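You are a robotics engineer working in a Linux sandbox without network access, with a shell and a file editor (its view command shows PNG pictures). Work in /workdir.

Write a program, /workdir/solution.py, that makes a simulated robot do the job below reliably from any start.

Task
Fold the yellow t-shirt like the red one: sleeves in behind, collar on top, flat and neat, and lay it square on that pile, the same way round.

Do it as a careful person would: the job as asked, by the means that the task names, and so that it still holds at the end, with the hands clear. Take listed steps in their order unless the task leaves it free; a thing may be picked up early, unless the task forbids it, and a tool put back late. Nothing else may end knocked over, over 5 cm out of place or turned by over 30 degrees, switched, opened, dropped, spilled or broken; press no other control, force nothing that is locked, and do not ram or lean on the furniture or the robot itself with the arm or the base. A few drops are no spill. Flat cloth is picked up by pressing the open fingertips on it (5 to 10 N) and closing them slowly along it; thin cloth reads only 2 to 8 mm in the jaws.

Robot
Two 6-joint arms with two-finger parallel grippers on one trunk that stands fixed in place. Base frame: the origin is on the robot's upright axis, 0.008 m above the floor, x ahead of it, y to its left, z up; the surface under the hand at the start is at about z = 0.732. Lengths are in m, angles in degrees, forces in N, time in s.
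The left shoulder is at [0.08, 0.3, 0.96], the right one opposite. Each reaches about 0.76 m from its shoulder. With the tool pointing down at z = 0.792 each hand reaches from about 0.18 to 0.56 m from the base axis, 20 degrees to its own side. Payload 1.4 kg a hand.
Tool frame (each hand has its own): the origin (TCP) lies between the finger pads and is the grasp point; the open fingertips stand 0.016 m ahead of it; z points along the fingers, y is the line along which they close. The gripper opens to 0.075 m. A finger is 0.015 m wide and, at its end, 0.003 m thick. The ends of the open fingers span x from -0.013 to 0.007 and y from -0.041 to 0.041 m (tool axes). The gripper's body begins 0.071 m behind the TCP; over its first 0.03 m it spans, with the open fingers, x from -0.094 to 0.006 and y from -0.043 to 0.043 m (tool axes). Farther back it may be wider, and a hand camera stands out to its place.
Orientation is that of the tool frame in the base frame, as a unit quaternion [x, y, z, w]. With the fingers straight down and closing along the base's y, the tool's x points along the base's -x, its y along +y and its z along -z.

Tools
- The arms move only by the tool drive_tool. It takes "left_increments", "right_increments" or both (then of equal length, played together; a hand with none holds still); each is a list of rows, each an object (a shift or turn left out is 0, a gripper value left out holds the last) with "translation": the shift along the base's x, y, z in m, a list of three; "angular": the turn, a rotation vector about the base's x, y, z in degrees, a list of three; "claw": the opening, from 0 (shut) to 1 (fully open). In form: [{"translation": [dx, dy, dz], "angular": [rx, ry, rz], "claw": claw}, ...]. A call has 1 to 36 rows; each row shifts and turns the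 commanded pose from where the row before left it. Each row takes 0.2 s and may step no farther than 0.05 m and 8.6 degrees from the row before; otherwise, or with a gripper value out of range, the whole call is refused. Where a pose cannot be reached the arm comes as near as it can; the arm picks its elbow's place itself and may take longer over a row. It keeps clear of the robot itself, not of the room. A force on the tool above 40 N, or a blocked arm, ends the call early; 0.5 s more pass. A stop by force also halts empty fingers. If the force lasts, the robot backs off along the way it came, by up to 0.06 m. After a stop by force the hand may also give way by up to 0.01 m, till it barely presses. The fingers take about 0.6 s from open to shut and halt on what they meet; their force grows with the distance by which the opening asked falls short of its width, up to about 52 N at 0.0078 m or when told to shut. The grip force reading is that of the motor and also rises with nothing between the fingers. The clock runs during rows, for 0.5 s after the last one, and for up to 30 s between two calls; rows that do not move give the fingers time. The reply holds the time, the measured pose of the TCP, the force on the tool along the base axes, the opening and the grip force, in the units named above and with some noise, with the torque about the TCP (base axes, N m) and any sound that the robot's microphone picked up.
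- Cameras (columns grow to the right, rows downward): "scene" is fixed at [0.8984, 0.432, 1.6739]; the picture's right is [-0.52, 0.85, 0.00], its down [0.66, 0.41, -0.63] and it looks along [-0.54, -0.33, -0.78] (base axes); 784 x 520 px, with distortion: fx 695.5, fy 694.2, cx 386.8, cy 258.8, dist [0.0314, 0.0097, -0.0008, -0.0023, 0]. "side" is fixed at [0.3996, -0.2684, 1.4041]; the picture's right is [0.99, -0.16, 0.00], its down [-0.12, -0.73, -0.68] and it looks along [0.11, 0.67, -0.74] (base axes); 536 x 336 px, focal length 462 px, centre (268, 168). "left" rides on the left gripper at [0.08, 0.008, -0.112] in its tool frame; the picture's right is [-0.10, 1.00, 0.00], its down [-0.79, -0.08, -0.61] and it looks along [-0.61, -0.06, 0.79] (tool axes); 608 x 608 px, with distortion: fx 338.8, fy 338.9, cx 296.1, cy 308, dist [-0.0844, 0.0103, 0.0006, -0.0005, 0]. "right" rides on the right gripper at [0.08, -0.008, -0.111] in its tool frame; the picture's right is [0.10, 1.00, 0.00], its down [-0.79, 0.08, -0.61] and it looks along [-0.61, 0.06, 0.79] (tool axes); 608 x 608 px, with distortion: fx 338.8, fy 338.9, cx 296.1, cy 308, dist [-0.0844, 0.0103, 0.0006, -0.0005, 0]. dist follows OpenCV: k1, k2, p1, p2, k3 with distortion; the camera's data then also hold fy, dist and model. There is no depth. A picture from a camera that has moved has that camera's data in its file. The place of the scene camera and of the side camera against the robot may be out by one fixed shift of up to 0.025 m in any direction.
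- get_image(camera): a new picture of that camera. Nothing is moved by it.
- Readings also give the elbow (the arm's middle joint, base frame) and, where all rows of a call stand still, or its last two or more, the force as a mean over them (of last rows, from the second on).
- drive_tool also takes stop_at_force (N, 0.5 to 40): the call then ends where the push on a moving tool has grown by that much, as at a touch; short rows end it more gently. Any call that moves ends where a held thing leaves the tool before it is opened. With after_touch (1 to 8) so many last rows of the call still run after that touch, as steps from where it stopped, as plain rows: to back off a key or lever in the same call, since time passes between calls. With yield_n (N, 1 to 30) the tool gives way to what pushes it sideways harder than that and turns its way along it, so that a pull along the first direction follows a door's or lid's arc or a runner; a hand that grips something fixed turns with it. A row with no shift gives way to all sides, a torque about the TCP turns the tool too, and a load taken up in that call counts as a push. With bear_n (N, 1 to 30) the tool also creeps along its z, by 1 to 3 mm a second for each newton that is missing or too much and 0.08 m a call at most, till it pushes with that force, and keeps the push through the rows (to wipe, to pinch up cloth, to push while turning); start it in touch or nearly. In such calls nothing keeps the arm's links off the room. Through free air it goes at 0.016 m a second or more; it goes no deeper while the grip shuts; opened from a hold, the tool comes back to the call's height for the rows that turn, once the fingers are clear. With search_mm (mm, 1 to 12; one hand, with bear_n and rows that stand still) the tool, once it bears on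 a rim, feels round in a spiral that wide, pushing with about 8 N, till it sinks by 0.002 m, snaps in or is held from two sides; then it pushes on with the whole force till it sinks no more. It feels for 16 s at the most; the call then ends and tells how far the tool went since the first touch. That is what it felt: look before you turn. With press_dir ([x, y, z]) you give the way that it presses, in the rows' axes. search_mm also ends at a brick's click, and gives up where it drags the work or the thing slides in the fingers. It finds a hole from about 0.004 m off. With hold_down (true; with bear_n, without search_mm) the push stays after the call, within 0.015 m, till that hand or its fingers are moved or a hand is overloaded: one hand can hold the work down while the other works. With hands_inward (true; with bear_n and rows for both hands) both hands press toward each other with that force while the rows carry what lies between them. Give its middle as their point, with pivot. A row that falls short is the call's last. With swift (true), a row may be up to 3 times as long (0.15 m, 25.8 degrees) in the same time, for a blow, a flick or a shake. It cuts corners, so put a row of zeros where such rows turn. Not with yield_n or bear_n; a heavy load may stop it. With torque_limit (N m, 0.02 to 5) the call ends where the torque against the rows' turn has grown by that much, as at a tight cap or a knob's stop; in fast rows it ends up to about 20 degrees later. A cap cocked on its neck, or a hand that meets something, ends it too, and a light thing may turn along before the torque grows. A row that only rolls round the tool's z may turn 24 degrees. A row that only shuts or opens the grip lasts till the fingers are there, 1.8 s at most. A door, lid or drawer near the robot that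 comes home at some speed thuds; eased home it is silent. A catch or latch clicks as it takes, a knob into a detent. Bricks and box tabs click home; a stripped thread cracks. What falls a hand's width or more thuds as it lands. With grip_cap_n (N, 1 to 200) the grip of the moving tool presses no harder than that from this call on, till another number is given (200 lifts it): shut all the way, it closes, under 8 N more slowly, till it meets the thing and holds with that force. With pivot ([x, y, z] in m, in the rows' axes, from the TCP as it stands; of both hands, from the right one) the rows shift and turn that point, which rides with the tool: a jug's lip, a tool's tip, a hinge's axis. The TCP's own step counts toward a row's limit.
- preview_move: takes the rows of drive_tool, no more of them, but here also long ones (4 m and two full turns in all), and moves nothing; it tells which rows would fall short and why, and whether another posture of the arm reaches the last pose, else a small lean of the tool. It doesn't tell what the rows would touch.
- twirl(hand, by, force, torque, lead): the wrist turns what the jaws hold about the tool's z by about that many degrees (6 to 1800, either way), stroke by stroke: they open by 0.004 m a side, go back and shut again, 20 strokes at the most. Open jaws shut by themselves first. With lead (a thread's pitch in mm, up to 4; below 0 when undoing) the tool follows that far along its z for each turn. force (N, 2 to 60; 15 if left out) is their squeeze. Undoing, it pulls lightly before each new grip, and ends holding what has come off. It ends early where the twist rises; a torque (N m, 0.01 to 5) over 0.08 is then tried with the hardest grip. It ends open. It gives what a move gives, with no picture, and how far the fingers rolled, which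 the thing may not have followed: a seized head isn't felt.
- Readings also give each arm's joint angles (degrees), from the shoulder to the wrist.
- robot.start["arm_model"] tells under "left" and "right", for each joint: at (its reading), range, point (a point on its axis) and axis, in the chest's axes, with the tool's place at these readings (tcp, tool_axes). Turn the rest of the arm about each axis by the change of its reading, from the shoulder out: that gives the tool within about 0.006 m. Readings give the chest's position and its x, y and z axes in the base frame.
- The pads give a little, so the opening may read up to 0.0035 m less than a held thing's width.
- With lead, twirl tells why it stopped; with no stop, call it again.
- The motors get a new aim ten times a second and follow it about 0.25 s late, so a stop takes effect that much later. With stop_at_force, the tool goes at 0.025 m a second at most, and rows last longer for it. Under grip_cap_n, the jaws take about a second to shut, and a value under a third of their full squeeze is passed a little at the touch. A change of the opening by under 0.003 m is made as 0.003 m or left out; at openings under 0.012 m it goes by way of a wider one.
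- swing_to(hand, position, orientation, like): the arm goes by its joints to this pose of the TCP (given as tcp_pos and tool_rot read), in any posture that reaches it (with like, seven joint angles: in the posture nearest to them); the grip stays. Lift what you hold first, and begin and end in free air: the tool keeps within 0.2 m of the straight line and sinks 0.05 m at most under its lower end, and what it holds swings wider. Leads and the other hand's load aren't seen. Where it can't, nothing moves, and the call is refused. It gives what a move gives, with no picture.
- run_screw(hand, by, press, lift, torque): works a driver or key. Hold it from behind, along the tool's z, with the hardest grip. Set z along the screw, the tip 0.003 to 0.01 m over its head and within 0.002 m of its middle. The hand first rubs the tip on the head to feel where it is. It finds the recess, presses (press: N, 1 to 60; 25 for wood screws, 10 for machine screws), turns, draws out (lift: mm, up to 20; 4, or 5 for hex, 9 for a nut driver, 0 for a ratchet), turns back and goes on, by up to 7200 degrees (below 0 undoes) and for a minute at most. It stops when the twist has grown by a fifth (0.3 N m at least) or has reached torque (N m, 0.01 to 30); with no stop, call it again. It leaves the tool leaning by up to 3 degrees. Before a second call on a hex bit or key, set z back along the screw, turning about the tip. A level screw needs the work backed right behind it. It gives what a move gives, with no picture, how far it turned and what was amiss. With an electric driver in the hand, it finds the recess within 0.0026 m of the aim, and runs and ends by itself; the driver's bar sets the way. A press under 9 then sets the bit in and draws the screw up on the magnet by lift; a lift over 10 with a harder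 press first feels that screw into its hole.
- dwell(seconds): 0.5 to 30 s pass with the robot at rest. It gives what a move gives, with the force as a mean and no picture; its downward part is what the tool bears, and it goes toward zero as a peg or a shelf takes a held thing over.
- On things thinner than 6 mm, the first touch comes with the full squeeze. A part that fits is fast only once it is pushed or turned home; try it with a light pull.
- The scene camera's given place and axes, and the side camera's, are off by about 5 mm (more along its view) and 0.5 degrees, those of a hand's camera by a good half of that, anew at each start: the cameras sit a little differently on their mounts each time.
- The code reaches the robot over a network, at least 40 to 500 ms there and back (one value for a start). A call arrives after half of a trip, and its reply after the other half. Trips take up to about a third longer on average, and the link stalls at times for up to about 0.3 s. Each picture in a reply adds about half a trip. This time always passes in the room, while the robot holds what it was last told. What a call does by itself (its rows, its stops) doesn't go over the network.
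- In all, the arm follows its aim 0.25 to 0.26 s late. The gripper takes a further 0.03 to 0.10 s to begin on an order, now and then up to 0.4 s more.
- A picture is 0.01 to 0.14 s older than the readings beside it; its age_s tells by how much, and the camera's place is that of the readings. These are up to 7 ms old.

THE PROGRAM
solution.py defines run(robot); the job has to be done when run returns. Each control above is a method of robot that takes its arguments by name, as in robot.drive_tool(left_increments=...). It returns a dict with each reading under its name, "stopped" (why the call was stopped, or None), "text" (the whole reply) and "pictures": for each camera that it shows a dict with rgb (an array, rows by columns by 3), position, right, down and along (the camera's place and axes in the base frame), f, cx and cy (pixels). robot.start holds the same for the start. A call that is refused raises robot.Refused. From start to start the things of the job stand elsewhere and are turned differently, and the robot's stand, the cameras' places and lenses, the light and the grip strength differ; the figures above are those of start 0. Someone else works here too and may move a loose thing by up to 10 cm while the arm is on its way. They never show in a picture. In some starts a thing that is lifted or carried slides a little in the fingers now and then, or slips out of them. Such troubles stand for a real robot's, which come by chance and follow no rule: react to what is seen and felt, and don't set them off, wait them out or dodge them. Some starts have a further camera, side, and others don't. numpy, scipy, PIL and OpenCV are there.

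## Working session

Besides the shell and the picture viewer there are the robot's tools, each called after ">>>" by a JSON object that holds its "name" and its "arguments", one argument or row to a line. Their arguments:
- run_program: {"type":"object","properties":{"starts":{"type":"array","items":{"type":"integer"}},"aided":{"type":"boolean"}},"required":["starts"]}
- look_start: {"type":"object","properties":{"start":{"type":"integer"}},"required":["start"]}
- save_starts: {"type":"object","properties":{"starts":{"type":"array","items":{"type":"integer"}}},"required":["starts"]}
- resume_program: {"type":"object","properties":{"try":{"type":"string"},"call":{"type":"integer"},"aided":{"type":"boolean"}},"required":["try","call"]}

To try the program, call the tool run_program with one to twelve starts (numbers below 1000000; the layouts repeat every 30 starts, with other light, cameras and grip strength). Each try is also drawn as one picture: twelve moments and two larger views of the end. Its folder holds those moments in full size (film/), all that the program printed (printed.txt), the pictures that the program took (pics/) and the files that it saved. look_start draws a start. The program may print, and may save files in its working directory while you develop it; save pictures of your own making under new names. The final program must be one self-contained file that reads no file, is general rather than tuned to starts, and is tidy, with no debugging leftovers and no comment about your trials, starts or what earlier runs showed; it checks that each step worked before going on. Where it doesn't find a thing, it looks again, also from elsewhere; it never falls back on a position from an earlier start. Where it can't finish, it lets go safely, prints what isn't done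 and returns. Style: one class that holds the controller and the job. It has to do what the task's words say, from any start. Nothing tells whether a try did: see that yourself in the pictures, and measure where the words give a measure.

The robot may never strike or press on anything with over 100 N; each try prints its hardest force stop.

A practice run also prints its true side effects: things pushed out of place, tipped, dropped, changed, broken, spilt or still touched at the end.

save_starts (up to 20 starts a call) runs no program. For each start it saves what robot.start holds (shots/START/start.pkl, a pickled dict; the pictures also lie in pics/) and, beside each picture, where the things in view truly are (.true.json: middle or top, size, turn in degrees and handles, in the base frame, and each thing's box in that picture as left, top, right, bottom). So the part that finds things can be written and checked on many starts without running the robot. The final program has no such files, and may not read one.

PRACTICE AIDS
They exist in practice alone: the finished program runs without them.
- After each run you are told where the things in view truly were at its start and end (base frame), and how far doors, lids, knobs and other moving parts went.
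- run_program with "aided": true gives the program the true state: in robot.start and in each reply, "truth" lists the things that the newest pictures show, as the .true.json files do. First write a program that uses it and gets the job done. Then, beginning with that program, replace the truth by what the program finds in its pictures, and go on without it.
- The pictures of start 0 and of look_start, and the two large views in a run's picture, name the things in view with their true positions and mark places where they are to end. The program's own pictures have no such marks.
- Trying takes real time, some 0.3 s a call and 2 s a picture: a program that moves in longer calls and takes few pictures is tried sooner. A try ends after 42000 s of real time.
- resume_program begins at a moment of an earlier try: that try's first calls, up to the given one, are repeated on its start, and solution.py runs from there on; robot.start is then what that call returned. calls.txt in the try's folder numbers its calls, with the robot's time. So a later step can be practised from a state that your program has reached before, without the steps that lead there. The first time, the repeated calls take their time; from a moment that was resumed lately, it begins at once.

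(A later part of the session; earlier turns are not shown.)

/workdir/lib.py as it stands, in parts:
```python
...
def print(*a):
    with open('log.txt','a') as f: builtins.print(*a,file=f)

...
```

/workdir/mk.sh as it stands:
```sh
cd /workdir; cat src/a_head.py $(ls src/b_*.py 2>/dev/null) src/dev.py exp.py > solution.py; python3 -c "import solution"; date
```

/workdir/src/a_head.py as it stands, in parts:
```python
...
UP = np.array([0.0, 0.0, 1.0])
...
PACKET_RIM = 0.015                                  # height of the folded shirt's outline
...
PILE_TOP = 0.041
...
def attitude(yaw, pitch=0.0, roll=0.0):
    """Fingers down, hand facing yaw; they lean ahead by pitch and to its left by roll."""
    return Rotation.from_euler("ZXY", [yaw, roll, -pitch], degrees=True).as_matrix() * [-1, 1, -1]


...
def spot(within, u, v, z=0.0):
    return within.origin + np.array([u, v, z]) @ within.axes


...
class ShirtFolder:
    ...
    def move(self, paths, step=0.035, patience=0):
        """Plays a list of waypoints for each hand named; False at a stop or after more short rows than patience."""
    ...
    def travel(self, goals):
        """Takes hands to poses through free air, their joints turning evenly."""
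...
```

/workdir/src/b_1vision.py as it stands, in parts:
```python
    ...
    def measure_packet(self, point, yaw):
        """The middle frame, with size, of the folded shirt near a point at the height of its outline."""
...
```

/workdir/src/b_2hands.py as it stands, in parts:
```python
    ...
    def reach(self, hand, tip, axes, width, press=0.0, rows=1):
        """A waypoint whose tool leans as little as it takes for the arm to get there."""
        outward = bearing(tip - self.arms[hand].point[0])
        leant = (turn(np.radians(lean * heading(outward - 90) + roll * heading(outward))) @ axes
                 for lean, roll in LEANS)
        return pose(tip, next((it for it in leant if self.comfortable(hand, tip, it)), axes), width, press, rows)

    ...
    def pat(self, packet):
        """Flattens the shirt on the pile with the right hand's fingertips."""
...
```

```bash
cd /workdir && python3 s.py 056 PACKET CARRY END | cut -c1-250; ls runs | grep -E "start(26|56|86|116|146|[0-9]*)$" | awk -F'start' '{ if ($2 % 30 == 26) print }'; cat src/dev.py; cat ev.py
```

```text
47 top PAC [198 187] -3.3 CAR 20 28 20 END [11 -8] 3 [188 184] [-86 106 -103 84]|[6 -5] 2 [192 180] [-91 104 -97 85]
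56 top PAC [198 180] -2.3 CAR 20 28 40 END [9 -5] -1 [194 190] [-89 107 -100 91]|[8 -5] -1 [195 190] [-90 105 -100 90]
66 top PAC [200 186] 1.6 CAR 20 28 20 END [7 -2] 1 [191 189] [-89 103 -98 93]|[3 -1] 4 [195 188] [-95 103 -97 94]
88 top PAC [199 184] -1.9 CAR 45 28 20 END [4 -16] -0 [192 186] [-92 100 -109 77]|[0 -17] 2 [194 185] [-96 99 -110 75]
89 top PAC [198 185] -2.8 CAR 40 28 20 END [6 -1] -0 [191 185] [-89 102 -94 91]|[2 0] 1 [194 185] [-95 100 -92 92]
95 top PAC [198 177] -1.2 CAR 20 28 20 END [10 -2] -4 [193 183] [-90 105 -93 91]|[8 1] -2 [196 180] [-92 104 -91 92]
116 top PAC [191 178] -4.8 CAR 20 28 44 END [1 -5] -12 [188 183] [-107 98 -99 100]|[1 -2] -11 [192 180] [-108 102 -99 101]
132 top PAC [195 189] -1.4 CAR 15 28 24 END [3 -6] 1 [189 193] [-91 98 -102 91]|[3 -5] 1 [192 190] [-91 100 -101 90]
141 top PAC [195 188] -3.7 CAR 20 28 20 END [7 -4] -2 [192 194] [-92 105 -99 93]|[4 -1] -2 [193 195] [-94 103 -97 94]
144 top PAC [197 182] -2.9 CAR 35 28 20 END [0 -4] 5 [200 182] [-98 104 -99 87]|[0 -2] 3 [202 179] [-102 103 -95 87]
2020 top PAC [199 181] -2.6 CAR 20 28 20 END [5 1] -2 [194 178] [-94 105 -87 89]|[4 7] -3 [197 177] [-96 105 -86 94]
2028 top PAC [193 174] -0.5 CAR 15 28 20 END [3 1] -5 [191 177] [-98 102 -89 89]|[2 2] -4 [195 175] [-96 102 -85 89]
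041_start26
056_start116
056_start56


import os, re, time, pickle, builtins
class Dev(ShirtFolder):
    def __init__(s,robot):
        s.t0=time.time(); s.truth={}; s.n=int(re.findall(r'start(\d+)',os.getcwd())[0]); s.k=0
        s.upd(robot.start); np.set_printoptions(suppress=True,precision=4,linewidth=200)
        super().__init__(robot)
    def upd(s,r):
        for t in r.get('truth') or []: s.truth[t['name']]=t
    def note(s,*a):
        with open('log.txt','a') as f: builtins.print(*a,file=f)
    def move(s,paths,*a,**k):
        ok=super().move(paths,*a,**k); r=s.reading
        import sys
        s.note('%s t=%.1f real=%.0f'%(sys._getframe(1).f_code.co_name,r['t'],time.time()-s.t0),('DRIFT' if any(s.arms[h].adrift for h in paths) else '') if ok else 'FAIL '+str(r['stopped'])+str([v for k,v in r.items() if 'out of reach' in k]))
        for h in paths:
            p=s.true_pose(h);g=paths[h][-1]
            s.note('   ',h[0],(p.tip-s.table*UP).round(4),'err',((p.tip-g.tip)*1000).round(1),np.degrees(turn_between(g.axes,p.axes)).round(1),'F',r[h+'_force'],'w',r[h+'_grip_width'],r[h+'_finger_force'],'q',np.degrees(s.joints(h)).round().astype(int))
        return ok
    def picture(s,h):
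        real=s.robot
        class Tap:
            def get_image(_,**k):
                r=real.get_image(**k); s.upd(r); return r
        s.robot=Tap()
        try: return super().picture(h)
        finally: s.robot=real
    def patch(s,views,colour,h):
        if colour=='yellow': s.views=views
        return super().patch(views,colour,h)
    def snap(s,tag,*cams,top=0.005):
        s.k+=1
        for c in cams:
            if c.startswith('top'):
                v=s.picture(c[3:]); X,Y=np.meshgrid(np.arange(0.8,0.1,-.001),np.arange(0.5,-0.7,-.001),indexing='ij')
                a,b=s.project(v,np.stack([X,Y,X*0+s.table+top],-1)); im=cv2.remap(v.rgb,a.astype('f'),b.astype('f'),cv2.INTER_CUBIC)
            elif c in SIDE: im=s.picture(c).rgb
            else:
                try: r=s.robot.get_image(camera=c)
                except s.robot.Refused: continue
                s.upd(r); im=r['pictures'][c]['rgb']
            cv2.imwrite(f'{tag}_{c}.jpg',im[...,::-1])
        y=s.truth.get('yellow t-shirt')
        if y: s.note('SNAP',tag,y['own_corners'],y['neck'],'top %.3f'%(y['top_z']-s.table),y['lies_open'])
    def true_shirt(s):
        y=s.truth['yellow t-shirt']; c=np.array(y['own_corners']); o=(c[0]+c[1])/2; ang=bearing(np.array(y['neck'])-o); o[2]=s.table
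        return (lambda u,v,z=0:o+u*heading(ang)+v*heading(ang+90)+z*UP),ang
    def corner(s,i):
        c=np.array(s.truth['yellow t-shirt']['own_corners'][i]); c[2]=s.table; return c
    def seen(s,tag,*cams):
        if tag in s.show: s.snap('%02d%s'%(s.k,tag),*cams)
    show=()
    def top(s,tag,F=None,z=0.008,views=None,half=(0.24,0.2)):
        s.k+=1
        if F is None: F=frame(s.places(np.argwhere(s.cloth)).mean(0),s.shirt.yaw)
        U,V=np.meshgrid(np.arange(half[0],-half[0],-.001),np.arange(half[1],-half[1],-.001),indexing='ij');P=F.origin+U[...,None]*F.axes[0]+V[...,None]*F.axes[1];P[...,2]=s.table+z
        o=[cv2.remap(v.rgb,*[a.astype('f') for a in s.project(v,P)],cv2.INTER_CUBIC) for v in views or s.views]
        if tag in('end','packet'): [cv2.rectangle(i,(60,60),(240,260),(255,0,255),1) for i in o]
        cv2.imwrite('T%02d%s.jpg'%(s.k,tag),max(o,key=lambda i:(i[30:-30,70:-70].max(2)>70).sum())[...,::-1])
        y=s.truth.get('yellow t-shirt')
        if y: s.note('TOP',tag,'top %.3f'%(y['top_z']-s.table),y['lies_open'],local(s.shirt,np.array(y['own_corners']+[y['neck']])).T.round(3).tolist())
    def save(s,tag):
        keep={k:v for k,v in s.__dict__.items() if k not in('robot','o','show','t0','reading')}
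        pickle.dump(keep,open('state_%.1f.pkl'%s.reading['t'],'wb')); s.note('SAVED',tag,s.reading['t'])
    def load(s):
        import glob
        F=sorted(glob.glob('/workdir/runs/*_start%d/state_%.1f.pkl'%(s.n,s.reading['t']))+glob.glob('/workdir/runs/*_start%d_*/state_%.1f.pkl'%(s.n,s.reading['t'])))
        if F: s.__dict__.update(pickle.load(open(F[-1],'rb')))
        return bool(F)
    def measure_packet(s,point,yaw):
        k=super().measure_packet(point,yaw)
        if point[2]-s.table>0.04:
            r=s.truth.get('folded red t-shirt')
            P=frame([*r['centre'][:2],s.table],r['yaw']+90) if r else s.pile
            s.top('end',P,0.056,half=(0.16,0.15)); u,v=local(P,s.rim(s.cloth)); mm=lambda a:(1000*np.array(a)).round().astype(int)
            s.note('END',mm(local(P,k.origin)),'%.0f'%(k.yaw-P.yaw),mm(k.size),mm([u.min(),u.max(),v.min(),v.max()])); s.gap(); s.save('end')
        elif s.truth: s.note('NECK',(1000*local(k,np.array(s.truth['yellow t-shirt']['neck']))).astype(int))
        return k
    def gap(s):
        y=s.truth.get('yellow t-shirt')
        if y: c=np.array(y['own_corners']); s.note('GAP',int(1000*np.linalg.norm(c[0]-c[1])),int(1000*np.linalg.norm(c[2]-c[3])))
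    def scoop(s,*a):
        r=super().scoop(*a); s.gap(); return r
    def fold_in_half(s):
        s.save('strip'); s.place=super().fold_in_half(); s.save('half'); return s.place
def run(robot):
    c=Dev(robot); c.show=SHOW
    globals().update({**BASE,**V.get(c.n,{}),**V.get(int(re.findall(r'runs/(\d+)',os.getcwd())[0]),{})})
    if c.load(): resumed(c)
    else: c.do_job()
# measures the end of tries from the program's own pictures
import sys,glob,re,json,cv2,numpy as np
from solution import *
ims=[]
for d in sorted(glob.glob(f'runs/{sys.argv[1]}_*'),key=lambda d:int(re.findall(r'start(\d+)',d)[0])):
    if "can't" in open(d+'/printed.txt').read(): print(d,open(d+'/printed.txt').read()); continue
    c=ShirtFolder.__new__(ShirtFolder); c.table=0.74; c.table_top=np.ones(MAP_X.shape,np.uint8)
    c.camera_pose=lambda v:(v.place,v.axes)
    def view(f):
        j=json.load(open(f[:-3]+'json')); return Record(shot=j,rgb=cv2.imread(f)[...,::-1].copy(),place=np.array(j['position']),axes=Rotation.from_matrix(np.array([j['right'],j['down'],j['along']]).T).as_matrix())
    V=[view(f) for f in sorted(glob.glob(d+'/pics/*right.png'))[-7:]]
    end=V[-1]; red=max(V,key=lambda v:c.colours(v).red.sum()*(np.linalg.norm(v.place-end.place)<0.12))
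    for _ in range(3):
        mid=end.place+0.37*(turn(np.radians(23.5)*end.axes[:,0])@end.axes[:,2]); c.table_top=(map_distance(mid)<0.2).astype(np.uint8)
        P=c.measure_pile([red]); c.table+=(red.place[2]-c.table-PILE_RIM)*(1-0.357/P.size.sum())
    P=c.measure_pile([red]); m=c.patch([end],'yellow',0.056); k=c.box(c.rim(m),P.yaw); u,v=local(P,c.rim(m)); mm=lambda a:(1000*np.array(a)).round().astype(int)
    e=np.array([-u.min()-.0995,u.max()-.0995,-v.min()-.09,v.max()-.09]); n=re.findall(r'start(\d+)',d)[0]
    print(n,'off',mm(local(P,k.origin)),'yaw %.0f'%(k.yaw-P.yaw),'size',mm(k.size),'edges',mm(e),'worst size/edge',mm([np.abs(k.size-[.199,.18]).max(),np.abs(e).max()]),open(d+'/printed.txt').read().strip())
    U,W=np.meshgrid(np.arange(.15,-.15,-.0008),np.arange(.14,-.14,-.0008),indexing='ij');Q=P.origin+U[...,None]*P.axes[0]+W[...,None]*P.axes[1];Q[...,2]=c.table+.056
    o=cv2.remap(end.rgb,*[a.astype('f') for a in c.project(end,Q)],cv2.INTER_CUBIC); cv2.rectangle(o,(62,63),(288,312),(255,0,255),1); cv2.putText(o,n,(4,18),0,0.6,(255,255,255),2); ims.append(o[...,::-1])
ims+=[0*ims[0]]*(-len(ims)%4)
cv2.imwrite('pics/m.png',np.vstack([np.hstack(ims[i:i+4]) for i in range(0,len(ims),4)]))
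```

```bash
cd /workdir && ls runs/056_start116 runs/056_start116/film runs/056_start116/pics | head -120; cat runs/056_start116/printed.txt | tail -30
```

```text
runs/056_start116:
T01sleeve.jpg
T02sleeve.jpg
T03packet.jpg
T04end.jpg
T05end.jpg
calls.txt
film
film.png
log.txt
pics
printed.txt
solution.py
state_135.4.pkl
state_172.6.pkl
state_213.2.pkl
state_237.7.pkl

runs/056_start116/film:
00_0s.png
01_18s.png
02_40s.png
03_52s.png
04_71s.png
05_89s.png
06_109s.png
07_130s.png
08_154s.png
09_175s.png
10_212s.png
11_246s.png

runs/056_start116/pics:
000_left.json
000_left.png
000_right.json
000_right.png
000_scene.json
000_scene.png
000_side.json
000_side.png
003_left.json
003_left.png
004_right.json
004_right.png
008_left.json
008_left.png
009_right.json
009_right.png
012_left.json
012_left.png
013_right.json
013_right.png
017_left.json
017_left.png
018_right.json
018_right.png
022_left.json
022_left.png
023_right.json
023_right.png
026_left.json
026_left.png
027_right.json
027_right.png
031_left.json
031_left.png
032_right.json
032_right.png
035_left.json
035_left.png
036_right.json
036_right.png
053_right.json
053_right.png
057_left.json
057_left.png
058_right.json
058_right.png
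063_right.json
063_right.png
071_left.json
071_left.png
072_right.json
072_right.png
077_right.json
077_right.png
085_left.json
085_left.png
086_right.json
086_right.png
091_left.json
091_left.png
099_left.json
099_left.png
100_right.json
100_right.png
105_left.json
105_left.png
112_left.json
112_left.png
113_right.json
113_right.png
117_left.json
117_left.png
123_left.json
123_left.png
124_right.json
124_right.png
128_left.json
128_left.png
129_right.json
129_right.png
134_left.json
134_left.png
135_right.json
135_right.png
143_right.json
143_right.png
147_right.json
Not done: the shirt doesn't lie neatly folded on the pile (the shirt doesn't lie square on the pile).
```

```bash
cd /workdir && tail -42 runs/056_start116/log.txt | cut -c1-220; echo; tail -36 runs/056_start56/log.txt | cut -c1-220; python3 - <<'E'
import cv2,numpy as np
ims=[cv2.imread(f'runs/056_start{n}/{f}') for n in (116,56) for f in ('T03packet.jpg','T04end.jpg','T05end.jpg')]
ims=[cv2.resize(i,None,fx=1.5,fy=1.5) if i is not None else np.zeros((480,450,3),np.uint8) for i in ims]
cv2.imwrite('pics/m.png',np.vstack([np.hstack(ims[:3]),np.hstack(ims[3:])]))
E
ls runs/056_start56/*.jpg; tail -40 runs/056_start116/calls.txt | cut -c1-120
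```

```text
travel t=177.1 real=648 
    r [ 0.3147 -0.272   0.2607] err [-2.8 -3.  -1. ] [-0.4 -0.1 -0.1] F [0.6, 0.4, -1.1] w 0.0751 0.1 q [ 23   3  99  84 101 -55]
travel t=183.2 real=652 
    r [0.4382 0.0147 0.2367] err [ 0.2 -2.5  1.7] [ 0.2 -0.4 -0.2] F [-4.6, -3.1, -2.7] w 0.0751 0.1 q [28 42 50 76 71 80]
PACKET [191 178] -4.8
CARRY 20 28 44
travel t=187.9 real=656 
    r [0.4493 0.005  0.0997] err [-4.  -1.6 -0.2] [-0.5 -0.2  0.1] F [3.0, 0.0, -0.2] w 0.0618 0.0 q [18 49 89 16 29 33]
WRONG 4
scoop t=193.4 real=695 
    r [0.4593 0.055  0.0136] err [-0.2 -1.7 -0.9] [ 0.4 -0.3 -0.2] F [2.5, 1.4, -1.2] w 0.0089 20.6 q [ 25  58 106 -38  46  68]
HELD 0.0089 20.6
WRONG 0
carry t=196.8 real=750 
    r [ 0.277  -0.2019  0.1094] err [-5.3 -2.4 -1.4] [-0.2  0.8 -0.4] F [3.0, 0.1, -1.7] w 0.0085 18.4 q [  2  -3 141  32  58  -7]
carry t=200.2 real=812 
    r [ 0.3559 -0.3568  0.1371] err [-0.5 -2.2 -0.6] [ 0.4 -0.1 -0.2] F [2.4, -1.2, 0.5] w 0.0081 17.3 q [ -2 -15 148  12  96 -45]
carry t=203.2 real=871 
    r [ 0.318  -0.2704  0.066 ] err [-3.3 -3.6 -3. ] [ 0.6 -0.1 -0.4] F [-0.5, -2.3, 1.1] w 0.0081 16.9 q [ 43  29 139  18 144   0]
lay_on_pile t=206.6 real=902 
    r [ 0.2683 -0.2177  0.133 ] err [-3.4 -3.  -2.1] [-0.1  0.2 -0.4] F [0.4, 2.2, -1.3] w 0.0403 0.0 q [ 59  23 127  57 139  27]
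travel t=212.1 real=906 
    r [ 0.3074 -0.3719  0.2401] err [-2.8 -3.6 -2.6] [ 0.2 -0.1 -0. ] F [2.0, -0.7, -0.7] w 0.0751 0.0 q [-36   5 101  80  76  65]
END [ 1 -5] -12 [188 183] [-107   98  -99  100]
SAVED end 213.2
travel t=217.2 real=911 
    r [ 0.358  -0.2679  0.1033] err [-0.1 -2.6  0.3] [-0.1 -0.2 -0.3] F [-0.2, -0.4, 0.9] w 0.05 0.0 q [ 7 41 87 73 91  1]
pat t=232.7 real=1092 
    r [ 0.2597 -0.3866  0.1008] err [-0.3 -3.6 -2.2] [-0.1 -0.3  0.1] F [0.8, 1.1, -0.4] w 0.05 0.0 q [-13  22 117  59  98 -18]
travel t=236.6 real=1095 
    r [ 0.308  -0.3701  0.2399] err [-2.2 -1.8 -2.8] [0.4 0.1 0.2] F [-0.3, 0.2, -1.4] w 0.0747 0.1 q [-35   5 101  80  76  65]
END [ 1 -2] -11 [192 180] [-108  102  -99  101]
SAVED end 237.7
DONE
withdraw t=238.7 real=1097 
    l [0.343  0.2807 0.3222] err [ 3.   0.7 -4.7] [ 0.  -0.1  0.2] F [-0.1, -1.3, 0.1] w 0.0751 0.1 q [ -10   -9   96   82   54 -105]
withdraw t=239.5 real=1098 
    r [ 0.3079 -0.3701  0.2398] err [-2.2 -1.8 -2.9] [0.4 0.1 0.2] F [0.2, 0.7, -1.8] w 0.0747 0.1 q [-35   5 101  80  76  65]
travel t=241.8 real=1099 
    l [0.2723 0.3508 0.2727] err [ 2.3  0.8 -4.2] [ 0.1 -0.3  0.1] F [2.7, 0.5, 1.4] w 0.0751 0.0 q [-17 -13 107  80  72 -62]
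travel t=246.4 real=1102 
    r [ 0.2676 -0.3527  0.2763] err [-2.4 -2.7 -0.6] [-0.2  0.1 -0.5] F [0.6, -1.2, 0.7] w 0.0747 0.1 q [-21 -16 107  80  72 -57]

travel t=203.8 real=725 
    r [0.4461 0.0221 0.0954] err [-2.   0.5 -4.5] [-0.4  0.4 -0.3] F [-1.3, -0.4, 0.7] w 0.062 0.0 q [20 46 93  8 31 42]
WRONG 7
scoop t=209.3 real=770 
    r [0.4557 0.0724 0.0133] err [-0.6  0.9 -1.2] [ 0.7 -0.5 -0.2] F [1.1, 0.7, 0.2] w 0.0082 15.4 q [ 28  56 108 -40  50  72]
HELD 0.0082 15.4
WRONG 0
carry t=212.8 real=820 
    r [ 0.2746 -0.1896  0.1117] err [-3.5  0.8 -1.5] [ 0.2  0.4 -0.2] F [-0.3, 0.7, -0.9] w 0.0082 14.9 q [  5  -6 140  34  58  -4]
carry t=216.2 real=876 
    r [ 0.3552 -0.3539  0.1415] err [-0.9 -0.6 -0.3] [ 0.2 -0.4 -0.4] F [1.1, -1.3, 1.3] w 0.0082 14.4 q [ -1 -18 145  17  96 -44]
carry t=219.3 real=935 
    r [ 0.3184 -0.2628  0.0681] err [-0.5 -1.3 -0.9] [ 0.7 -0.7 -0.4] F [-0.2, -2.1, 1.4] w 0.0082 14.7 q [ 45  26 137  24 144   3]
lay_on_pile t=222.3 real=972 
    r [ 0.2684 -0.2111  0.1332] err [-1.  -1.7 -1.9] [ 0.2 -0.1 -0.1] F [-0.4, 0.4, -1.3] w 0.0398 0.1 q [ 61  21 125  62 139  28]
travel t=227.9 real=975 
    r [ 0.309  -0.3689  0.2409] err [-1.2 -0.6 -1.8] [0.  0.2 0.1] F [-0.1, 0.1, -1.9] w 0.0749 0.1 q [-35   4  98  83  76  66]
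END [ 9 -5] -1 [194 190] [ -89  107 -100   91]
SAVED end 229.0
travel t=233.5 real=979 
    r [ 0.3521 -0.2561  0.1023] err [-1.4 -1.2 -0.7] [-0.2 -0.5 -0.5] F [-4.1, 0.0, -0.5] w 0.0503 0.0 q [12 38 89 73 93 -5]
pat t=249.0 real=1132 
    r [ 0.2778 -0.3919  0.1004] err [-2.5 -2.3 -2.6] [-0.1 -0.1 -0.1] F [-2.7, 0.8, -1.4] w 0.0503 0.1 q [-10  22 114  61 101 -26]
travel t=253.5 real=1135 
    r [ 0.3092 -0.3698  0.238 ] err [-0.9 -1.5 -4.6] [-0.2  0.1 -0. ] F [-1.8, 2.1, -2.5] w 0.0749 0.0 q [-35   4  99  82  76  66]
END [ 8 -5] -1 [195 190] [ -90  105 -100   90]
SAVED end 254.7
DONE
withdraw t=255.7 real=1137 
    l [0.3403 0.2817 0.3108] err [ 0.3  1.7 -2.9] [-0.1  0.1  0.6] F [1.2, -0.3, 0.4] w 0.0749 0.0 q [ -11   -9   96   83   54 -104]
withdraw t=256.5 real=1137 
    r [ 0.3091 -0.3698  0.2386] err [-1.1 -1.5 -4.1] [-0.1  0.1 -0.1] F [0.8, 0.9, -1.1] w 0.0749 0.0 q [-35   4  98  82  76  66]
travel t=258.8 real=1138 
    l [0.2719 0.3518 0.2622] err [ 1.9  1.8 -1.5] [ 0.2 -0.2  0.5] F [3.1, 0.2, 2.6] w 0.0749 0.0 q [-18 -13 106  81  72 -61]
travel t=263.4 real=1141 
    r [ 0.2681 -0.352   0.2623] err [-1.9 -2.  -1.4] [-0.  -0.3 -0.2] F [1.2, -0.3, 0.6] w 0.0749 0.0 q [-21 -17 108  80  72 -58]
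runs/056_start56/T01sleeve.jpg
runs/056_start56/T02sleeve.jpg
runs/056_start56/T03packet.jpg
runs/056_start56/T04end.jpg
runs/056_start56/T05end.jpg
103 154.3 s drive_tool
104 155.5 s drive_tool
105 155.6 s get_image
106 155.8 s get_image
107 159.7 s drive_tool
108 164.0 s drive_tool
109 165.1 s dwell
110 165.2 s get_image
111 165.4 s get_image
112 167.9 s drive_tool
113 169.8 s drive_tool
114 172.6 s drive_tool
115 174.9 s drive_tool
116 177.1 s drive_tool
117 178.2 s dwell
118 178.4 s get_image
119 183.2 s drive_tool
120 184.3 s dwell
121 184.4 s get_image
122 187.9 s drive_tool
123 188.0 s get_image
124 193.4 s drive_tool
125 193.5 s get_image
126 196.8 s drive_tool
127 200.2 s drive_tool
128 203.2 s drive_tool
129 206.6 s drive_tool
130 212.1 s drive_tool
131 213.2 s dwell
132 213.3 s get_image
133 217.2 s drive_tool
134 225.1 s drive_tool
135 232.7 s drive_tool
136 236.6 s drive_tool
137 237.7 s dwell
138 237.8 s get_image
139 238.7 s drive_tool
140 239.5 s drive_tool
141 241.8 s drive_tool
142 246.4 s drive_tool
```

View /workdir/pics/m.png

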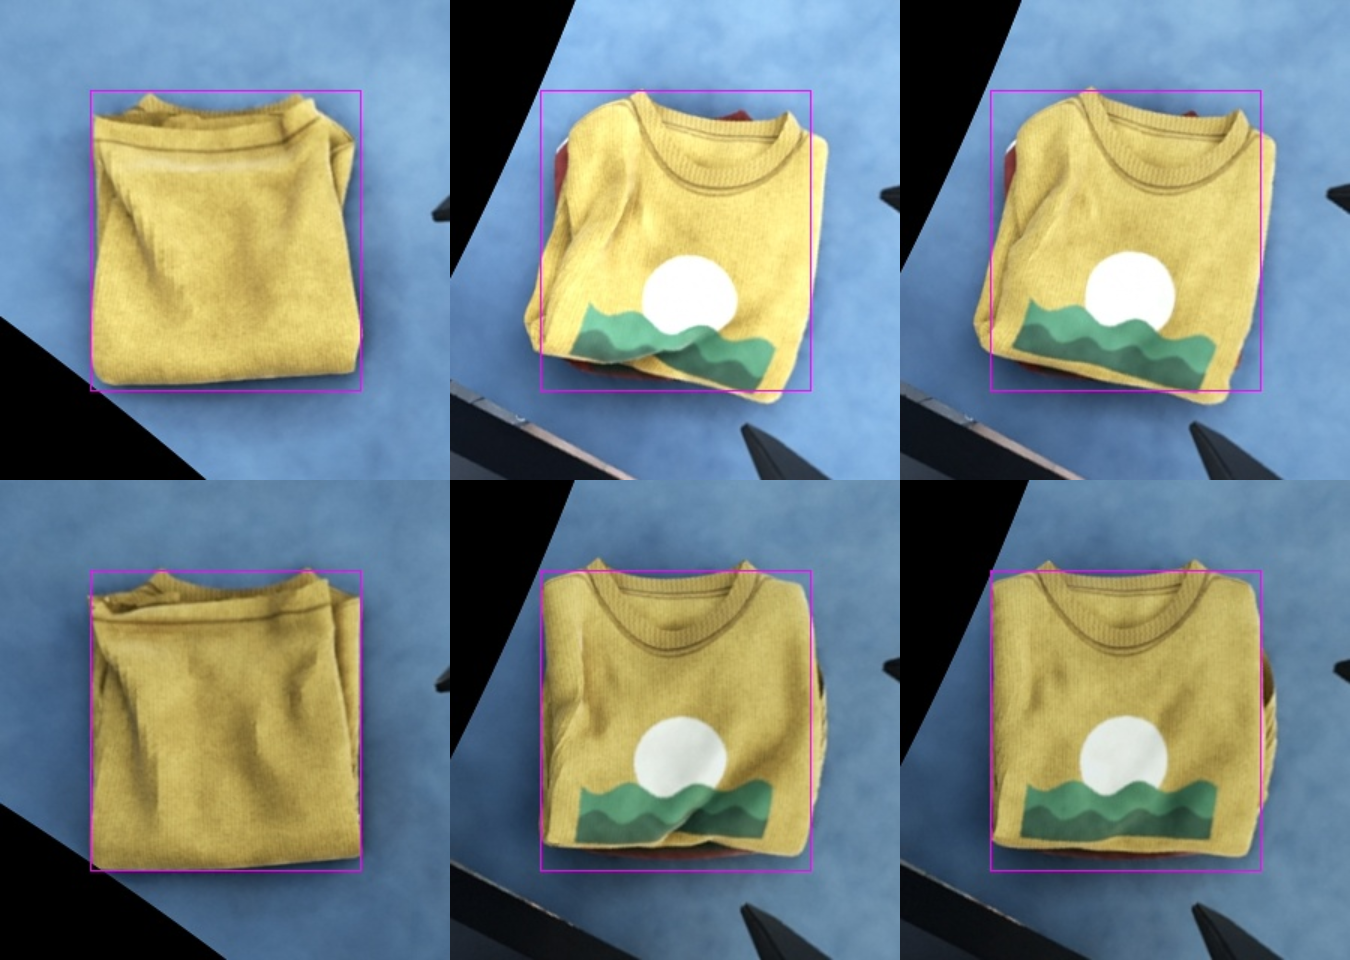

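```bash
cd /workdir && cat > exp.py <<'E'
SHOW=()
BASE={}
V={}
def nudge(c,packet,at,press,gain=1.0,width=0.07,yaw=0):
    spin=gain*(c.pile.yaw-packet.yaw)
    a=spot(packet,*at,PILE_TOP+0.009); b=spot(c.pile,*at,PILE_TOP+0.009); b=a+gain*(b-a)
    way=[c.reach('right',a+0.055*UP,attitude(packet.yaw+yaw),width),c.reach('right',a,attitude(packet.yaw+yaw),width,press,4),
         c.reach('right',b,attitude(packet.yaw+yaw+spin),width,press,6),c.reach('right',b,attitude(packet.yaw+yaw+spin),width,press,2),c.reach('right',b+0.055*UP,attitude(packet.yaw+yaw+spin),width,0,4)]
    c.travel({'right':way[0]}); c.move({'right':way[1:2]},patience=4); c.move({'right':way[2:4]},patience=4); c.move({'right':way[4:]},patience=4)
def resumed(c):
    top = spot(c.pile, 0, 0, PILE_TOP + PACKET_RIM)
    p=c.measure_packet(top,c.pile.yaw)
    nudge(c,p,(0,0),4)
    p=c.measure_packet(top,c.pile.yaw)
    nudge(c,p,(0,0),4,yaw=-90)
    p=c.measure_packet(top,c.pile.yaw)
E
sh mk.sh; sed -n 1,400p src/b_1vision.py
```

```text
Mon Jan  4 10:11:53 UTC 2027
    # -------------------------------------------------------------- finding things

    @staticmethod
    def largest(mask, convex=False):
        """A mask's largest patch, with its holes or all its hollows filled."""
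        mask = cv2.morphologyEx(mask.astype(np.uint8), cv2.MORPH_OPEN, np.ones((3, 3)))
        outlines = sorted(cv2.findContours(mask, cv2.RETR_EXTERNAL, cv2.CHAIN_APPROX_NONE)[0], key=cv2.contourArea)
        mask[:] = 0
        for outline in outlines[-1:]:
            cv2.fillPoly(mask, [cv2.convexHull(outline) if convex else outline], 1)
        return mask

    def map_table(self, views, within=True):
        """Adds the bare table that the views show to the area in which things are looked for."""
        seen = sum(self.from_above(view, self.colours(view).table.astype(np.float32), self.table) for view in views)
        self.bare_table |= self.largest((seen > min(1.5, len(views) / 2)) & within)
        self.table_top = self.largest(self.bare_table, convex=True)
        # In the trunk's shade the table reaches a little farther than it is seen.
        self.table_top |= cv2.dilate(self.table_top, np.ones((21, 21))) & (MAP_X < 0.22)

    def patch(self, views, colour, height):
        """Map mask of the largest patch of a colour that lies so high above the table."""
        votes = 0
        for view in views:
            masks = self.colours(view)
            vote = getattr(masks, colour).astype(np.float32) - masks.table
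            slant = map_distance(view.place) / (view.place[2] - self.table)
            votes = votes + self.from_above(view, vote, self.table + height) / (1 + slant ** 2) ** 2
        return self.largest(votes * self.table_top > 0.02)

    def unmoved(self, hand, colour, mask, place, radius, allowed=0.05):
        """Whether a new picture shows a patch of colour, round a place, where its mask has it."""
        view = self.picture(hand)
        masks = self.colours(view)
        seen = self.from_above(view, getattr(masks, colour).astype(np.float32) - masks.table, place[2])
        seen *= self.table_top * (map_distance(place) < radius)
        margin = cv2.getStructuringElement(cv2.MORPH_ELLIPSE, (11, 11))
        wrong = np.where(seen > 0, seen * (1 - cv2.dilate(mask, margin)), -seen * cv2.erode(mask, margin))
        self.note("WRONG", int(1000 * wrong.sum() / (np.abs(seen).sum() + 1)))
        return wrong.sum() <= allowed * np.abs(seen).sum()

    def rim(self, mask):
        return self.places(np.argwhere(mask > cv2.erode(mask, np.ones((3, 3)))))

    @staticmethod
    def on_map(image, points):
        """An image's values at places of the map."""
        cells = ([MAP_X[0, 0], MAP_Y[0, 0]] - points[:, :2]) / CELL
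        return map_coordinates(image.astype(np.float32), cells.T, order=1, mode="nearest")

    def measure_shirt(self, mask):
        """The open shirt's frame, from the middle of its hem, and its measures."""
        points = self.places(np.argwhere(mask))
        centre = points.mean(0)

        def symmetry(yaw):
            across = heading(yaw + 90)
            return self.on_map(mask, points[::7] - 2 * np.outer((points[::7] - centre) @ across, across)).mean()

        yaw = max(np.arange(-90, 90, 3), key=symmetry)
        yaw = max(yaw + np.arange(-2, 2.1, 0.25), key=symmetry)
        u, v = local(frame(centre, yaw), points)
        if u[np.abs(v).argmax()] < 0:
            yaw, u, v = wrap(yaw + 180), -u, -v
        hem = np.percentile(u, 0.2)
        u, v = u - hem, np.abs(v)
        half = np.percentile(v[u < 0.3 * u.max()], 99.5)
        cuff = np.array([[u[i], v[i]] for i in (np.argmax(v - u - (v < half + 0.02)), np.argmax(v + 0.3 * u))])
        return frame(centre + hem * heading(yaw), yaw), Record(length=u.max(), half=half, cuff=cuff,
                                                               symmetry=symmetry(yaw))

    def follow(self, shirt, known, mask):
        """The frame in which a known part of the outline, (u, v), best fits a mask."""
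        edge = mask > cv2.erode(mask, np.ones((3, 3)))
        away = np.minimum(clearance(~edge), 0.012)
        found = []
        for yaw in shirt.yaw + np.arange(-40, 41, 2):
            cells = np.round(-known.T @ frame(shirt.origin, yaw).axes[:2, :2] / CELL).astype(int)
            corner = cells.min(0)
            stencil = np.zeros(cells.max(0) - corner + 1, np.float32)
            np.add.at(stencil, tuple((cells - corner).T), 1 / len(cells))
            least, _, at, _ = cv2.minMaxLoc(cv2.matchTemplate(away, stencil, cv2.TM_CCORR))
            found.append((least, *self.places(np.array([at[::-1] - corner]))[0, :2], yaw))
        start = np.array(min(found)[1:])

        def misfit(values):
            guess = frame([*values[:2], self.table], values[2])
            return self.on_map(away, guess.origin + known.T @ guess.axes[:2]).mean()

        best = minimize(misfit, start, method="Nelder-Mead",
                        options={"initial_simplex": start + np.eye(4, 3) * [CELL, CELL, 1], "maxiter": 50})
        return frame([*best.x[:2], self.table], best.x[2])

    @staticmethod
    def box(points, yaw):
        """The tightest rectangle round points, turned within 45 degrees of yaw: its middle frame, with size."""
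        centre, _, angle = cv2.minAreaRect(points[:, :2].astype(np.float32))
        middle = frame([*centre, points[0, 2]], yaw + (angle - yaw + 45) % 90 - 45)
        middle.size = np.ptp(local(middle, points), axis=1)
        return middle

    def measure_pile(self, views):
        """The top shirt's middle frame, with its size and mask, or None where it isn't seen."""
        mask = self.largest(self.patch(views, "red", PILE_RIM), convex=True)
        if mask.sum() * CELL ** 2 < 0.008:
            return None
        points = self.places(np.argwhere(mask))
        red = np.max([self.on_map(self.from_above(view, self.colours(view).red.astype(np.float32),
                                                  self.table + PILE_RIM), points) for view in views], 0)
        # The print lies away from the collar, and the shoulders leave the corners beside it empty.
        to_collar = np.average(points, 0, red) + self.box(points, 0).origin - 2 * points.mean(0)
        pile = self.box(points, bearing(to_collar))
        length, width = pile.size
        pile.mask, pile.whole = mask, len(points) * CELL ** 2 > 0.87 * length * width and length > width > 0.8 * length
        return pile

    def look_down(self, point, first_swing=0):
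        """A picture from the right hand, taken from as straight above a point as the arm allows."""
        outward = bearing(point - self.arms["right"].point[0])
        swings = sorted(range(-90, 91, 30), key=lambda swing: abs(swing - first_swing))
        for tilt, far, swing in product((0, 7, 14, 21, 30, 40), (0.37, 0.33), swings):
            lean = turn(np.radians(tilt) * heading(outward - 90))
            axes = lean @ attitude(outward + swing, -14)
            tip = point + far * lean @ UP - axes @ CAMERA
            if self.comfortable("right", tip, axes):
                self.travel({"right": pose(tip, axes, OPEN)})
                break
        self.rest()
        views = [self.picture("right")]
        self.map_table(views, map_distance(point) < 0.2)
        return views

    def find_pile(self):
        """Takes a close look at the pile, and looks round for it if it isn't where it was last seen."""
        for swing in (0, 60, -60, 0):
            self.pile = self.pile or self.measure_pile(self.look(0.3, 0.32, 1.04, 20 + swing / 2, 12))
            if self.pile:
                self.pile = self.measure_pile(self.look_down(spot(self.pile, 0, 0, PILE_RIM), swing))
            if self.pile and self.pile.whole:
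                return
            self.note("PILE again", self.pile and self.pile.size)
        raise RuntimeError("the pile can't be made out")

    def survey(self):
        """Maps the yellow cloth; if hardly any is seen, from other places too."""
        views = []
        for where in ((), (0.36, 0.2, 1.04, -10, 22), (0.3, 0.32, 1.04, 20, 12)):
            views += self.look(*where)
            self.cloth = self.patch(views, "yellow", 0.004)
            if self.cloth.sum() * CELL ** 2 > 0.015:
                return
        raise RuntimeError("the yellow shirt isn't to be seen")

    def find_shirt(self):
        """Measures the open shirt, from other places too if its outline comes out lopsided."""
        self.survey()
        for x in (0.24, 0.36, None):
            self.shirt, self.cut = self.measure_shirt(self.cloth)
            self.note("SHIRT", round(self.cut.symmetry, 3), round(self.cut.length, 3))
            if self.cut.symmetry > 0.93:
                return
            if x:
                views = self.look(x, 0.3, 1.04, -45, 18) + self.look(x, 0.15, 1.04, 0, 18)
                self.cloth = self.patch(views, "yellow", 0.004)
        raise RuntimeError("the yellow shirt doesn't lie spread out")

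    def track(self, known):
        """Finds the shirt's frame anew by a part of its outline, (u, v), that hasn't changed shape."""
        self.survey()
        self.shirt = self.follow(self.shirt, known, self.cloth)
        self.note("follow", self.shirt.origin, self.shirt.yaw)

    def outline(self):
        return local(self.shirt, self.rim(self.cloth))

    def measure_packet(self, point, yaw):
        """The middle frame, with size, of the folded shirt near a point at the height of its outline."""
        for swing in (0, 60, -60):
            self.cloth = self.patch(self.look_down(point, swing), "yellow", point[2] - self.table)
            if self.cloth.sum() * CELL ** 2 < 0.01:
                self.survey()
            packet = self.box(self.rim(self.cloth), yaw)
            if np.linalg.norm(local(packet, point)) < 0.035:
                break
            point = np.r_[packet.origin[:2], point[2]]
        return packet
```

>>> {"name": "resume_program", "arguments": {
  "try": "056_start116",
  "call": 131,
  "aided": false
}}

```text
start 116: the program ran to its end; ended at 242 s after 17 calls; force stops 0; side effects: none; picture: runs/057_start116/film.png
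truly, at the start (base frame, m): yellow t-shirt middle [0.41, 0.099, 0.735], its own corners (two of the hem, then the upper outer ends) [[0.22, -0.07, 0.735], [0.192, 0.23, 0.735], [0.49, 0.337, 0.736], [0.532, -0.121, 0.736]], the middle of its top edge [0.589, 0.115, 0.735], 100% lying open; folded red t-shirt middle [0.315, -0.316, 0.763], turned -64.0 degrees; folded white t-shirt middle [0.317, -0.308, 0.743], turned -66.0 degrees
truly, at the end (base frame, m): yellow t-shirt middle [0.306, -0.32, 0.787], its own corners (two of the hem, then the upper outer ends) [[0.384, -0.281, 0.781], [0.394, -0.324, 0.784], [0.31, -0.27, 0.783], [0.339, -0.346, 0.794]], the middle of its top edge [0.4, -0.291, 0.775], 27% lying open; folded red t-shirt middle [0.315, -0.316, 0.763], turned -64.0 degrees; folded white t-shirt middle [0.317, -0.308, 0.743], turned -66.0 degrees
```

```bash
cd /workdir && cat runs/057_start116/log.txt | cut -c1-200; python3 - <<'E'
import cv2,numpy as np,glob
ims=[cv2.resize(cv2.imread(f),None,fx=1.5,fy=1.5) for f in sorted(glob.glob('runs/057_start116/T*.jpg'))]
cv2.imwrite('pics/m.png',np.hstack(ims))
E
```

```text
travel t=214.7 real=1 
    r [ 0.3075 -0.3717  0.2403] err [-2.7 -3.5 -2.4] [ 0.2 -0.1 -0.1] F [0.5, -0.1, -1.0] w 0.0751 0.1 q [-36   5 101  80  76  65]
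END [ 2 -5] -12 [190 183] [-107   98 -100  101]
SAVED end 215.8
travel t=219.9 real=5 
    r [ 0.3144 -0.3234  0.1016] err [-3.4 -1.2 -3.4] [-0.1  0.6 -0.4] F [-0.9, -0.1, 0.7] w 0.071 0.0 q [ -4  11 123  45  88 -11]
nudge t=221.8 real=24 
    r [ 0.315  -0.3242  0.0502] err [-2.8 -2.1  0.2] [-0.2  0.3 -0.2] F [-1.4, 0.9, 8.7] w 0.0699 0.0 q [ -4  18 128  32  88 -11]
nudge t=224.1 real=61 
    r [ 0.317  -0.3228  0.051 ] err [ 3.2 -4.2  1. ] [ 0.  -0.9 -1.3] F [2.3, -1.1, 6.0] w 0.0703 0.0 q [ -3  17 130  31  88 -21]
nudge t=225.5 real=75 
    r [ 0.3118 -0.3231  0.1016] err [-2.  -4.5 -3.4] [-0.1  0.6 -0. ] F [0.2, 0.0, -0.6] w 0.0703 0.1 q [ -2  10 124  44  88 -22]
travel t=230.1 real=78 
    r [ 0.3082 -0.3699  0.2386] err [-1.9 -1.6 -4.1] [0.2 0.3 0. ] F [-0.7, 1.9, -2.0] w 0.0733 0.1 q [-35   5 101  80  76  66]
END [ 3 -3] -11 [193 181] [-106  100  -97  100]
SAVED end 231.2
travel t=232.9 real=80 
    r [ 0.3159 -0.3214  0.1001] err [-2.2 -1.2 -4.9] [ 0.5  0.  -0.3] F [-1.4, -0.5, 1.2] w 0.0703 0.0 q [-15   7 128  43  88  67]
nudge t=234.3 real=88 
    r [ 0.3133 -0.3228  0.0488] err [-4.8 -2.7 -1.2] [-0.1  0.4 -0.4] F [-1.1, -0.2, 10.4] w 0.0703 0.6 q [-15  15 134  30  88  67]
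nudge t=236.5 real=118 
    r [ 0.3123 -0.32    0.0492] err [-1.5 -1.4 -0.8] [ 0.4  0.1 -0.8] F [-1.9, 0.3, 5.4] w 0.0703 0.2 q [-14  15 133  31  88  57]
nudge t=237.9 real=131 
    r [ 0.3113 -0.3212  0.102 ] err [-2.5 -2.6 -3. ] [0.3 0.4 0.1] F [-0.1, 0.0, -1.4] w 0.0703 0.1 q [-14   8 127  44  88  56]
travel t=240.2 real=132 
    r [ 0.3084 -0.3706  0.2417] err [-1.8 -2.4 -1. ] [ 0.3  0.2 -0.2] F [0.8, 0.2, -1.5] w 0.0751 0.1 q [-35   5 101  80  76  66]
END [ 2 -1] -10 [193 180] [-106  101  -91  101]
SAVED end 241.3
```

View /workdir/pics/m.png

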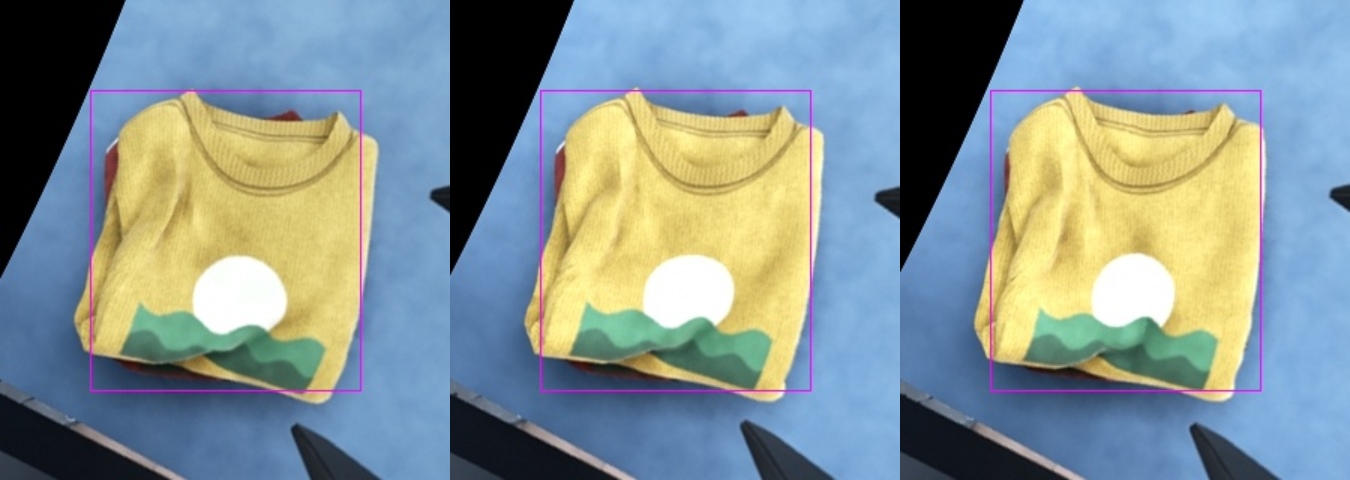

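```bash
cd /workdir && python3 - <<'E'
s=open('exp.py').read()
s=s[:s.index('def resumed')]+'''def resumed(c):
    top = spot(c.pile, 0, 0, PILE_TOP + PACKET_RIM)
    p=c.measure_packet(top,c.pile.yaw)
    nudge(c,p,(-0.07,-0.045),5,1.2,0.05)
    nudge(c,p,(0.054,0.045),5,1.2,0.05)
    p=c.measure_packet(top,c.pile.yaw)
    nudge(c,p,(-0.07,0.045),5,1.2,0.05)
    nudge(c,p,(0.054,-0.045),5,1.2,0.05)
    p=c.measure_packet(top,c.pile.yaw)
    c.pat(p)
    p=c.measure_packet(top,c.pile.yaw)
'''
open('exp.py','w').write(s)
E
sh mk.sh; cat > last.py <<'E'
import cv2,numpy as np,glob,sys
d=sorted(glob.glob('runs/[0-9]*'))[-1]
print(d,''.join(l for l in open(d+'/log.txt') if l.startswith(('END','GAP')) or 'FAIL' in l),open(d+'/printed.txt').read())
ims=[cv2.resize(cv2.imread(f),None,fx=1.3,fy=1.3) for f in sorted(glob.glob(d+'/T*.jpg'))]
cv2.imwrite('pics/m.png',np.hstack(ims))
E
```

```text
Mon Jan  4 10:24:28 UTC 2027
```

>>> {"name": "resume_program", "arguments": {
  "try": "056_start116",
  "call": 131,
  "aided": false
}}

```text
start 116: the program ran to its end; ended at 283 s after 31 calls; force stops 0; side effects: none; picture: runs/058_start116/film.png
truly, at the start (base frame, m): yellow t-shirt middle [0.41, 0.099, 0.735], its own corners (two of the hem, then the upper outer ends) [[0.22, -0.07, 0.735], [0.192, 0.23, 0.735], [0.49, 0.337, 0.736], [0.532, -0.121, 0.736]], the middle of its top edge [0.589, 0.115, 0.735], 100% lying open; folded red t-shirt middle [0.315, -0.316, 0.763], turned -64.0 degrees; folded white t-shirt middle [0.317, -0.308, 0.743], turned -66.0 degrees
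truly, at the end (base frame, m): yellow t-shirt middle [0.302, -0.32, 0.785], its own corners (two of the hem, then the upper outer ends) [[0.383, -0.277, 0.78], [0.39, -0.324, 0.781], [0.307, -0.27, 0.783], [0.335, -0.346, 0.793]], the middle of its top edge [0.396, -0.286, 0.777], 28% lying open; folded red t-shirt middle [0.315, -0.316, 0.763], turned -63.0 degrees; folded white t-shirt middle [0.317, -0.308, 0.743], turned -66.0 degrees
```

```bash
cd /workdir && python3 last.py
```

```text
runs/058_start116 END [ 2 -5] -12 [190 183] [-107   98  -99  100]
END [ 0 -2] -9 [193 181] [-107   97  -93   99]
END [-3  0] -7 [194 178] [-107   97  -89   96]
END [-2  1] -7 [194 180] [-108   97  -90   98]
 
```

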